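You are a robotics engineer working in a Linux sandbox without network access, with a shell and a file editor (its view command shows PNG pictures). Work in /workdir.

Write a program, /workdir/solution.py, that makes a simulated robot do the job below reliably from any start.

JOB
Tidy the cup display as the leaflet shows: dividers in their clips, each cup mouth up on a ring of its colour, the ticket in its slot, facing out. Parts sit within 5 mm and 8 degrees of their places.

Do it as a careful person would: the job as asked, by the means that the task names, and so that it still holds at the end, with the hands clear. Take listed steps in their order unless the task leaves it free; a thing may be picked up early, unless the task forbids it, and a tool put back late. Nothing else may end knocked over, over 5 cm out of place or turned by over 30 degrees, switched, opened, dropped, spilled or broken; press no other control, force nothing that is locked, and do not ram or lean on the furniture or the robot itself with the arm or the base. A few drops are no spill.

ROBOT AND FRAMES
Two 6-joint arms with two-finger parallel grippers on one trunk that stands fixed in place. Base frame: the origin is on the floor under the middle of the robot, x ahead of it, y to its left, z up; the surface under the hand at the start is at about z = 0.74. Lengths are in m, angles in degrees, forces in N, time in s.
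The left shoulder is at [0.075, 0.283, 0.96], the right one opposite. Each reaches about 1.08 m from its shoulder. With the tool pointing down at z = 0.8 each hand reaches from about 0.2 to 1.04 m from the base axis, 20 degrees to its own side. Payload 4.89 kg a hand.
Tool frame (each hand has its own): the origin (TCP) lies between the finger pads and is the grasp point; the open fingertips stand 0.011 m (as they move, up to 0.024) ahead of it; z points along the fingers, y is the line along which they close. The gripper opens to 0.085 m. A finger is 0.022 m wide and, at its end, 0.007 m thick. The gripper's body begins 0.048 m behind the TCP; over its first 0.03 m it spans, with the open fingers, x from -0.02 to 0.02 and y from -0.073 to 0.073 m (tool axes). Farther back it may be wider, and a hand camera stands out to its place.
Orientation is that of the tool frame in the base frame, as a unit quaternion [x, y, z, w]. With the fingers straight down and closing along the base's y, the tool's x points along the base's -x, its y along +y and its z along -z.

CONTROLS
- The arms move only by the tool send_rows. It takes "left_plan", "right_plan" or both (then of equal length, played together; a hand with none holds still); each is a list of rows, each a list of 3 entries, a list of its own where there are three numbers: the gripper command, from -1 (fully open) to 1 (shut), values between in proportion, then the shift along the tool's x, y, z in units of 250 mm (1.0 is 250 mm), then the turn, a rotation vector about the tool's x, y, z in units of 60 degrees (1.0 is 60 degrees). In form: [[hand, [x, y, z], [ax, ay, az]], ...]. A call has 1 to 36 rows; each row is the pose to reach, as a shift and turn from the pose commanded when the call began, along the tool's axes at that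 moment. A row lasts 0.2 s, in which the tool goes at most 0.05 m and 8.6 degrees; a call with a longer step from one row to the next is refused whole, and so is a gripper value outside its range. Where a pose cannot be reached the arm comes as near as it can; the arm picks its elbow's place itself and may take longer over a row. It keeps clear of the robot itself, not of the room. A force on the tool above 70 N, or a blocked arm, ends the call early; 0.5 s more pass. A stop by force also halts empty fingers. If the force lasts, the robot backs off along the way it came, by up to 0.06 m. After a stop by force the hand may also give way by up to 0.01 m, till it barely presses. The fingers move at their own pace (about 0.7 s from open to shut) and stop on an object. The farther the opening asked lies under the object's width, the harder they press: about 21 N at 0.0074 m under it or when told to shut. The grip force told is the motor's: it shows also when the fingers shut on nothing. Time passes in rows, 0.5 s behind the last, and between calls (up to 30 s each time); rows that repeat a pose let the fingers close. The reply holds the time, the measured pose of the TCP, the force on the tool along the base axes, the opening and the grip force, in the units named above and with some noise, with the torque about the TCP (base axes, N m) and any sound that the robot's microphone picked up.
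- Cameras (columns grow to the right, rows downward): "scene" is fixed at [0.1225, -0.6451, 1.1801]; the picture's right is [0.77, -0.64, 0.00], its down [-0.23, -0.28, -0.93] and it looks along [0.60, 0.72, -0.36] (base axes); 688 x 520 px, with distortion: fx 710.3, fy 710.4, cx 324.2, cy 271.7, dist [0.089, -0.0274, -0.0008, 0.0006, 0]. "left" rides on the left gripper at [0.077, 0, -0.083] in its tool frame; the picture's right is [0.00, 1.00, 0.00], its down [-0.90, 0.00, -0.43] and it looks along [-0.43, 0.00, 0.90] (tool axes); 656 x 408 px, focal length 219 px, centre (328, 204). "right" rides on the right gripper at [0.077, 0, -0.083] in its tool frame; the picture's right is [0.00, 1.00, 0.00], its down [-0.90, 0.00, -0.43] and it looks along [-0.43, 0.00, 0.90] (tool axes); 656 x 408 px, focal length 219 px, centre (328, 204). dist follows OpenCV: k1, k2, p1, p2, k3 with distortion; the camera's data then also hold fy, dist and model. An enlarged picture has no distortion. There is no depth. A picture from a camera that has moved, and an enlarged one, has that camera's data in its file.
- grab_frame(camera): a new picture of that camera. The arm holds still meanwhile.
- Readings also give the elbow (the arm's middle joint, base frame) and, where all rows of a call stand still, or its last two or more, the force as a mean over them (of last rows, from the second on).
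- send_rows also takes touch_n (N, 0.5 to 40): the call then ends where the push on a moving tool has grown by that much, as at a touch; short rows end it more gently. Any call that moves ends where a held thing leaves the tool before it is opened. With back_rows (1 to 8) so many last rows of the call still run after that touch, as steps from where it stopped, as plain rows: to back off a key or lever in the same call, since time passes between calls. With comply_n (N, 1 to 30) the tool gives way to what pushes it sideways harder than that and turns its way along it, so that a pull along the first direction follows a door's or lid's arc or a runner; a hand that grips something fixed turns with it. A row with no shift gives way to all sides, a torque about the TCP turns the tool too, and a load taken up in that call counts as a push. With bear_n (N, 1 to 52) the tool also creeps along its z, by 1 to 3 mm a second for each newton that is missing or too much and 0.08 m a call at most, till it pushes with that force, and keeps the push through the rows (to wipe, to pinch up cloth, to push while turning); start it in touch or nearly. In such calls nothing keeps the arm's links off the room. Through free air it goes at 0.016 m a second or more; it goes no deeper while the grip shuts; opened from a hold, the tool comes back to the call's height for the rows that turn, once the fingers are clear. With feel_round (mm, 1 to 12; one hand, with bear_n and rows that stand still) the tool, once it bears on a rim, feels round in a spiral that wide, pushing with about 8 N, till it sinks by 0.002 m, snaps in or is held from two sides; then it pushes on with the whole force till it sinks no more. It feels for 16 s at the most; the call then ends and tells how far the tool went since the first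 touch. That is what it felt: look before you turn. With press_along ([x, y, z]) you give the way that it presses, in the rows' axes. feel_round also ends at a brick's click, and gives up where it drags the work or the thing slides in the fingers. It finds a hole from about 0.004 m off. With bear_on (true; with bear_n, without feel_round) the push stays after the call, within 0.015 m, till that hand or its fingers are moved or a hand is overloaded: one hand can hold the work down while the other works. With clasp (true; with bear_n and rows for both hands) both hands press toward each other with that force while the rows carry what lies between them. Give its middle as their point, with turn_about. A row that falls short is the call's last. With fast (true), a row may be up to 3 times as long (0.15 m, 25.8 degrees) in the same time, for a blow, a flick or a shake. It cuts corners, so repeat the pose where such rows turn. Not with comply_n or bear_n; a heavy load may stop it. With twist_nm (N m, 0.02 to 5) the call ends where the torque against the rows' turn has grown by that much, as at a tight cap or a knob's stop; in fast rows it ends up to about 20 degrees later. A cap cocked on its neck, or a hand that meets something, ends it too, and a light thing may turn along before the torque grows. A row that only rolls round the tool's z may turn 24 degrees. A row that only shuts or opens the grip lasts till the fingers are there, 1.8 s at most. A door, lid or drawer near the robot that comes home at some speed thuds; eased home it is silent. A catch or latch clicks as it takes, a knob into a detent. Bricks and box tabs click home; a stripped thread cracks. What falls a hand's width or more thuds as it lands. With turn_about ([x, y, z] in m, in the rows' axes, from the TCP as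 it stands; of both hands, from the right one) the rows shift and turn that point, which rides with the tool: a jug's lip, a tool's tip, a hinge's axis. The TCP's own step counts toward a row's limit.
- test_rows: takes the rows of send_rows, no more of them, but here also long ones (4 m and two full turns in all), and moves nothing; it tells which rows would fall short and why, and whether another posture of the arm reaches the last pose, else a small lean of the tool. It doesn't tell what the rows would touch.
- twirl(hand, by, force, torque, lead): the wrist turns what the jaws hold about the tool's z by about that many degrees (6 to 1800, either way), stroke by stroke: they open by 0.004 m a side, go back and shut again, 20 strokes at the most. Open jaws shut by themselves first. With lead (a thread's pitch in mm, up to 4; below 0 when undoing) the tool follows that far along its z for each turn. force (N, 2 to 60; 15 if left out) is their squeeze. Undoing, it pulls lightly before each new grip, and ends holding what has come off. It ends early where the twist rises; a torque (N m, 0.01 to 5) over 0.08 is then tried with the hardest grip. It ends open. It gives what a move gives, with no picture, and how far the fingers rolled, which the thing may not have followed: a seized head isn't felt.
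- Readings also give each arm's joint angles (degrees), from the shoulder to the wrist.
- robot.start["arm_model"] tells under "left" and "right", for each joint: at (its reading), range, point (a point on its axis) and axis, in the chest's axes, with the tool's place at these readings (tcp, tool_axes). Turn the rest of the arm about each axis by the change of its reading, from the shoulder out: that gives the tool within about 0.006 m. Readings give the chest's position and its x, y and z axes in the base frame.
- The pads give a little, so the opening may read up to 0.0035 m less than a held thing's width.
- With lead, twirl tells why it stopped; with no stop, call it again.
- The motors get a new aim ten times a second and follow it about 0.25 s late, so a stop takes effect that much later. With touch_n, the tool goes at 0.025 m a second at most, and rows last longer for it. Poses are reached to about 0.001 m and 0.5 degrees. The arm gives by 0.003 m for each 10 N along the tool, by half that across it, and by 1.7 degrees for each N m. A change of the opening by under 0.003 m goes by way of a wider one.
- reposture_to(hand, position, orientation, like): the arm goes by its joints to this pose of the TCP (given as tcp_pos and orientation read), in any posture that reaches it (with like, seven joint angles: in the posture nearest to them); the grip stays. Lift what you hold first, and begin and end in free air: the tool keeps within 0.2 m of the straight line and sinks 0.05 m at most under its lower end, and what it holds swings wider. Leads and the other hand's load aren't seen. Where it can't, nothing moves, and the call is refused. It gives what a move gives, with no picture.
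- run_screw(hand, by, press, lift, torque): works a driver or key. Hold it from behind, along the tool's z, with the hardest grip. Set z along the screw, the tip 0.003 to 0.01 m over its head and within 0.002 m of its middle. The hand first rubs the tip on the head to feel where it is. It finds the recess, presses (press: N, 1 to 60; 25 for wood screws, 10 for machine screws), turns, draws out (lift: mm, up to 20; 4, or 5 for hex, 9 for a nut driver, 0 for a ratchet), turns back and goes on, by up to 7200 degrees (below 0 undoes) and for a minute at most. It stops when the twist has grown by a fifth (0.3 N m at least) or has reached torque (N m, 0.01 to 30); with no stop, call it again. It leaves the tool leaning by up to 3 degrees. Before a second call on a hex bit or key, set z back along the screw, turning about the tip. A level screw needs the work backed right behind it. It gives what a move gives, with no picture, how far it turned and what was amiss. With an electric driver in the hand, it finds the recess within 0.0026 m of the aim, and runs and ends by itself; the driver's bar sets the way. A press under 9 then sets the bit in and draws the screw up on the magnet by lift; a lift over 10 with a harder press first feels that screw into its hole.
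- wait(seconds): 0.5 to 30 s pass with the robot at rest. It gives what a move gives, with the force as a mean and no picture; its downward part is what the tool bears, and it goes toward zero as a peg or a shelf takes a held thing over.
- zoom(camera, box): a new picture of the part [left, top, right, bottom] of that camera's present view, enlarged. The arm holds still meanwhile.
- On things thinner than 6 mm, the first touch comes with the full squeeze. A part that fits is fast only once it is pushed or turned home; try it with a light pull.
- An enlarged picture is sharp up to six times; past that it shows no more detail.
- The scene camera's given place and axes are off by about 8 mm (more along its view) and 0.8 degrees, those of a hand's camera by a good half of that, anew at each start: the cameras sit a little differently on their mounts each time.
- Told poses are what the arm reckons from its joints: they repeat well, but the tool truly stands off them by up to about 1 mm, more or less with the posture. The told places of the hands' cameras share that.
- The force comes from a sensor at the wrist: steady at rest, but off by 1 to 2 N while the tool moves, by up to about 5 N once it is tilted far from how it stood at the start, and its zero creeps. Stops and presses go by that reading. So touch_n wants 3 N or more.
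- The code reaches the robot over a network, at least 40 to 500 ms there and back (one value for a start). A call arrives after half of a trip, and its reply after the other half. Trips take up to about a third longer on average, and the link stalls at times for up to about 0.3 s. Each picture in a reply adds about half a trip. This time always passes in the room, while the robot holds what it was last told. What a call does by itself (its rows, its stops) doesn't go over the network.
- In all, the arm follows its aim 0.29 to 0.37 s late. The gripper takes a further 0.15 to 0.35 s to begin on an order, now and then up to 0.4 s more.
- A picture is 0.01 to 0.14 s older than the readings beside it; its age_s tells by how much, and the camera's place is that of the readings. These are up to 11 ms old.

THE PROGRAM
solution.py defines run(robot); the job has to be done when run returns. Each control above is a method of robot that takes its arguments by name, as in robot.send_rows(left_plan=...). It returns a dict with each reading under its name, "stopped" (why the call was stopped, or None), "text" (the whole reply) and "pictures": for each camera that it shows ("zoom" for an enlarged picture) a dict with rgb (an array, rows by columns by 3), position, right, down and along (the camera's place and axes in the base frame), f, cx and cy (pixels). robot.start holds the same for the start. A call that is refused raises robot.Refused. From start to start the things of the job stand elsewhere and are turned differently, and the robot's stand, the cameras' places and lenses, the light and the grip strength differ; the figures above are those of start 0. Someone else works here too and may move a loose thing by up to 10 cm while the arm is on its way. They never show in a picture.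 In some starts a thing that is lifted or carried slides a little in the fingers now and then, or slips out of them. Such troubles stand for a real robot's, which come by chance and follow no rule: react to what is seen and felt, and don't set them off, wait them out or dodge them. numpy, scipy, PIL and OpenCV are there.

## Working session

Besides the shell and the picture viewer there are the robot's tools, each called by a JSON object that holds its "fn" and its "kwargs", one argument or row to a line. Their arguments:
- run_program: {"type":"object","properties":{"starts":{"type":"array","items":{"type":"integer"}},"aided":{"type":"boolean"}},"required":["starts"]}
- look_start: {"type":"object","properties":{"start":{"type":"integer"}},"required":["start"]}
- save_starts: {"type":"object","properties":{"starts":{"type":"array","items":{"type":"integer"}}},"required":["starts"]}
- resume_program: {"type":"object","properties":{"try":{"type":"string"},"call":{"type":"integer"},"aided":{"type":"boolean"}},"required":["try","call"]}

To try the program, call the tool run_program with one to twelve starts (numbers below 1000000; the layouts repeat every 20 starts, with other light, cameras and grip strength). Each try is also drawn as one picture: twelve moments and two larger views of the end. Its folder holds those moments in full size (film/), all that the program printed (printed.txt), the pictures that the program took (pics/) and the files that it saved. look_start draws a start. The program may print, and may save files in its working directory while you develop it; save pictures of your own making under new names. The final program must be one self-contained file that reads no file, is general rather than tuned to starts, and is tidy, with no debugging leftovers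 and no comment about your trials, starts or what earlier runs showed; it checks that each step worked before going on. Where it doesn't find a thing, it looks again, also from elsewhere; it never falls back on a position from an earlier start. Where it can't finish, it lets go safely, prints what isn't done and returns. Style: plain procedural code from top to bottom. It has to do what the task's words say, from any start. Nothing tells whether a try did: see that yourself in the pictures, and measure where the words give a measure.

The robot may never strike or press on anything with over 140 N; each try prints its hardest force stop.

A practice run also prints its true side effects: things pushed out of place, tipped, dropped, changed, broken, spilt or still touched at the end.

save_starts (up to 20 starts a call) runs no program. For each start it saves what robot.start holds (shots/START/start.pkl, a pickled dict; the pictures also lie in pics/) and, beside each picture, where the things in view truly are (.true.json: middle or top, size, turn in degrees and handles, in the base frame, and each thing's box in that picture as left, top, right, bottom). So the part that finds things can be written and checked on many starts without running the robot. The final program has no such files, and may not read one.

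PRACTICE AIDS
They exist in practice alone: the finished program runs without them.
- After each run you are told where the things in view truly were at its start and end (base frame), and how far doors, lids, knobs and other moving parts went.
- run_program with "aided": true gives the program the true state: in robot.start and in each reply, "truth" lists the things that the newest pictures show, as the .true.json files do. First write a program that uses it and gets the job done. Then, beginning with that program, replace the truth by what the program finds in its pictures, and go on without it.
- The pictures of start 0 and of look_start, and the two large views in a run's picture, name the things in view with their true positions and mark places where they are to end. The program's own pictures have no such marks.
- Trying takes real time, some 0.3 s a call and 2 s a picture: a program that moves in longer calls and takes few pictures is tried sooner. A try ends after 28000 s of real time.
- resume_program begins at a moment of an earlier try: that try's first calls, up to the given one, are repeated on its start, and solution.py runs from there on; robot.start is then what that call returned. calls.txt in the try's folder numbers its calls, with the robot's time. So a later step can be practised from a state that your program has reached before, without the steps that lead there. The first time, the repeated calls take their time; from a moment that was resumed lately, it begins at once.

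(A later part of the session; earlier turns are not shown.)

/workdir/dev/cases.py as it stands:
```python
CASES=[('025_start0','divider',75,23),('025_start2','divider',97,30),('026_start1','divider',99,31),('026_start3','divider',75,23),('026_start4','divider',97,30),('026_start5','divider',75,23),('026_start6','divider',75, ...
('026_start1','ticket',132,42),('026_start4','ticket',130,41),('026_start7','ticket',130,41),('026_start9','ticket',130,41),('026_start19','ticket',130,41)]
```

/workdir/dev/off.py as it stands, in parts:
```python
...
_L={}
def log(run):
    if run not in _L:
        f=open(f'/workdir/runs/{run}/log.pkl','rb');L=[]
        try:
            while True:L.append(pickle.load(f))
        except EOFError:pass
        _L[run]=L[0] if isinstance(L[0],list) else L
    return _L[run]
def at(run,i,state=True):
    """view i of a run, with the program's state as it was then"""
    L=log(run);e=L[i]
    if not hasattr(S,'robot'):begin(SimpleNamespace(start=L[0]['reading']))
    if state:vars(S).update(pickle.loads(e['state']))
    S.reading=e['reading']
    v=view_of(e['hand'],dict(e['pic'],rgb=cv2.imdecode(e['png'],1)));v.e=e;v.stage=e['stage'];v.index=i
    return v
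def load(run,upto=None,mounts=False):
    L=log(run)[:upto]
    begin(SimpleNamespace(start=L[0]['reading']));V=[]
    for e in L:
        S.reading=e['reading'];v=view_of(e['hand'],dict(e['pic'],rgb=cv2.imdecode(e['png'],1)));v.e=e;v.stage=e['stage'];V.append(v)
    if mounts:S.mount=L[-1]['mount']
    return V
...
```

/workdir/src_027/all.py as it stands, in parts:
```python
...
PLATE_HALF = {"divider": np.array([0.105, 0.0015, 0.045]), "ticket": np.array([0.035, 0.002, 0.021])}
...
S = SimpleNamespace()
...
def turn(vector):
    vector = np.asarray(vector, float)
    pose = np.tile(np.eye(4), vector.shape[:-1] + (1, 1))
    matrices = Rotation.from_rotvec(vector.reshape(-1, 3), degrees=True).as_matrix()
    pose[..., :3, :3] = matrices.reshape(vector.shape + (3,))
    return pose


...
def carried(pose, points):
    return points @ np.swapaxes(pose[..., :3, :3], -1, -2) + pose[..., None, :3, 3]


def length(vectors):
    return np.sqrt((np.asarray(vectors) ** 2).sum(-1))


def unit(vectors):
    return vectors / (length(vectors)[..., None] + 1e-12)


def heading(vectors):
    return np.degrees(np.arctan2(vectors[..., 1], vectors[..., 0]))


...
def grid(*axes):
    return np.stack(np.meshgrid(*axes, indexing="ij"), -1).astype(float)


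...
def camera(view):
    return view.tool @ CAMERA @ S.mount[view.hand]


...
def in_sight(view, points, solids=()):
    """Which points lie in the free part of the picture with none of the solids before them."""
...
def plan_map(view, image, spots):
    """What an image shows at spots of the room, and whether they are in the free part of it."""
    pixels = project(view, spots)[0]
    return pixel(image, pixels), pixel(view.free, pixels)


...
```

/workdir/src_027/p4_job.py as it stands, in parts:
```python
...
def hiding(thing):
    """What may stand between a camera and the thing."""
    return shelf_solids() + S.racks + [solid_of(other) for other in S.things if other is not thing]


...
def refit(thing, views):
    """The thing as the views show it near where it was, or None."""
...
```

View /workdir/view/b.png

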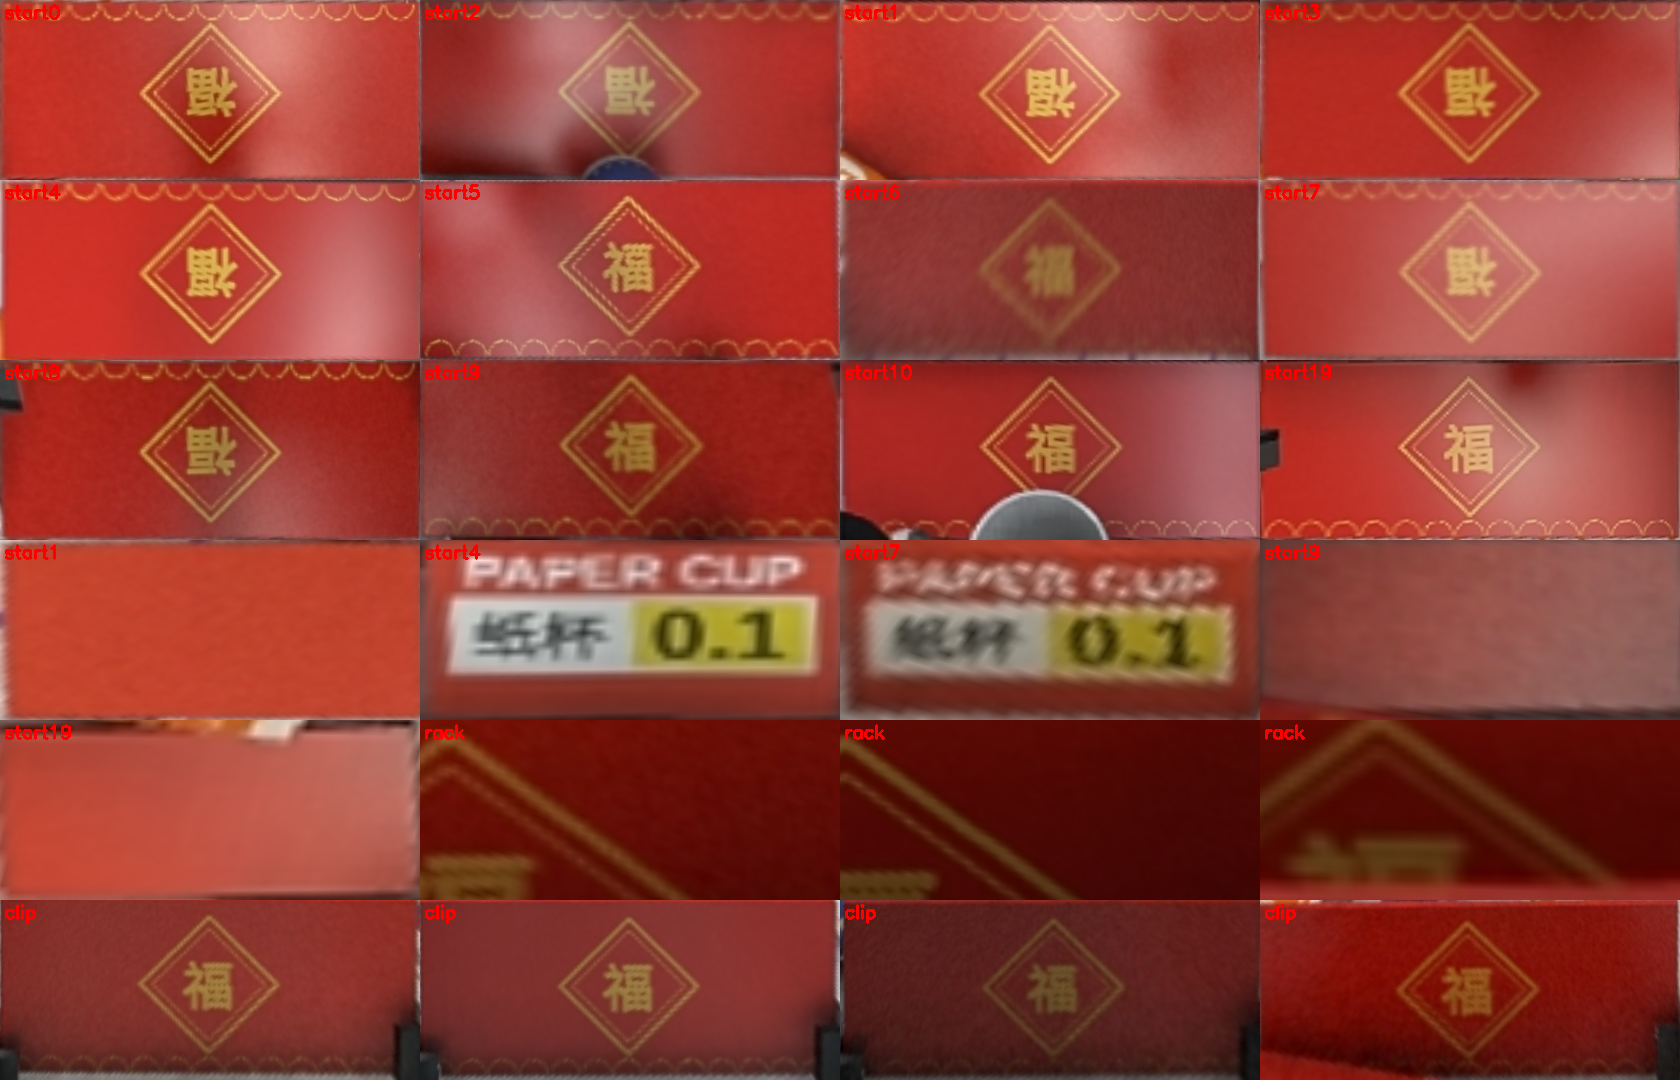

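```bash
cd /workdir/dev; cat >> fallen.py <<'E'


PRINT_LINE = {"divider": -0.039, "ticket": 0.0135}
PLATE_TURNS = turn([[0, 0, 0], [0, 180, 0], [0, 0, 180], [180, 0, 0]])

def print_contrast(plate, views):
    """For each way round of the plate, how much print shows on the line where it should be."""
    reach = 0.8 * PLATE_HALF[plate.kind][0]
    line = grid(np.arange(-reach, reach, 0.001), [PLATE_HALF[plate.kind][1]], PRINT_LINE[plate.kind] + np.array([-0.0015, 0, 0.0015]))[:, 0]
    poses = plate.pose @ PLATE_TURNS
    points = carried(poses[:, None], line)
    sums = np.zeros((2, 4))
    for view in views:
        rays = camera(view)[:3, 3] - poses[:, :3, 3]
        shade = plan_map(view, view.maps["light"], points)[0]
        contrast = np.minimum(abs(shade - ndimage.median_filter(shade, (1, 13, 1))), 0.06)
        weights = in_sight(view, points, hiding(plate)) * (np.maximum((unit(rays) * poses[:, :3, 1]).sum(1), 0) * (0.22 / length(rays)) ** 2)[:, None, None] ** 2
        sums += (contrast * weights).mean((1, 2)), weights.mean((1, 2))
    return sums[0] / (sums[1] + 0.02), sums[1]
E
cat > t13.py <<'E'
from fallen import *
from cases import CASES
import off,os
out=pickle.load(open('/tmp/fallen.pkl','rb'))
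for run,kind,call,i in CASES:
    V=[at(run,k) for k in range(i,i+10)]
    c,w=print_contrast(out[run,kind],V); print(run,kind,(c*1000).round(1),w.round(2))
off._L.clear()
for d in sorted(glob.glob('/workdir/runs/02[03]_*')):
    run=os.path.basename(d); L=log(run)
    idx=[k for k,e in enumerate(L) if e['stage']=='read_ticket'][:2]
    if len(idx)==2:
        V=[at(run,k) for k in idx]; p=[t for t in S.things if t.kind=='ticket'][0]
        f=refit(p,V)
        if f: p.pose=f.pose
        c,w=print_contrast(p,V); print(run,(c*1000).round(1),w.round(2),round(heading(p.pose[:3,0])),[t['yaw'] for t in V[0].e['truth'] if 'ticket' in t['name']])
    off._L.clear()
E
python3 t13.py
```

```text
025_start0 divider [ 3.2 24.1  0.   0. ] [0.63 0.64 0.   0.  ]
025_start2 divider [18.2 21.9  0.   0. ] [0.09 0.39 0.   0.  ]
026_start1 divider [ 3.5 21.8  0.   0. ] [0.43 0.49 0.   0.  ]
026_start3 divider [ 2.1 25.6  0.   0. ] [0.15 0.3  0.   0.  ]
026_start4 divider [ 1.4 24.3  0.   0. ] [0.7  0.71 0.   0.  ]
026_start5 divider [16.3  2.5  0.   0. ] [0.24 0.43 0.   0.  ]
026_start6 divider [10.3  5.7 13.1  2.6] [0.13 0.1  0.12 0.08]
026_start7 divider [ 1.4 23.7  0.   0. ] [0.37 0.74 0.   0.  ]
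026_start8 divider [ 3.1 28.9  0.   0. ] [0.64 0.61 0.   0.  ]
026_start9 divider [18.7  6.9  0.   0. ] [0.12 0.4  0.   0.  ]
026_start10 divider [21.8  4.6  0.   0. ] [0.15 0.3  0.   0.  ]
026_start19 divider [22.8  4.1  0.   0. ] [0.52 0.48 0.   0.  ]
026_start1 ticket [3.5 3.2 0.  0. ] [0.65 0.67 0.   0.  ]
026_start4 ticket [32.8  3.9  0.   0. ] [0.2  0.39 0.   0.  ]
026_start7 ticket [29.2 13.7 18.6  0. ] [0.07 0.09 0.05 0.  ]
026_start9 ticket [3.7 5.7 0.  0. ] [0.28 0.22 0.   0.  ]
026_start19 ticket [3.3 3.3 0.  0. ] [0.04 0.14 0.   0.  ]
020_start10 [44.8  0.   3.1  0. ] [0.41 0.   0.46 0.  ] 0 [-180.0]
020_start13 [40.3  0.   7.4  0. ] [0.38 0.   0.43 0.  ] 0 [-180.0]
020_start15 [44.6  0.  10.3  0. ] [0.39 0.   0.5  0.  ] 0 [-180.0]
020_start18 [39.8  0.   8.7  0. ] [0.32 0.   0.41 0.  ] 0 [-180.0]
020_start19 [45.4  0.   3.9  0. ] [0.41 0.   0.44 0.  ] 0 [-180.0]
020_start5 [43.6  0.   5.7  0. ] [0.4  0.   0.42 0.  ] 0 [-180.0]
020_start6 [44.1  0.   1.6  0. ] [0.41 0.   0.37 0.  ] 0 [-180.0]
020_start7 [42.8  0.   3.5  0. ] [0.32 0.   0.45 0.  ] 0 [-180.0]
020_start9 [43.   0.  11.4  0. ] [0.31 0.   0.39 0.  ] 0 [-180.0]
```

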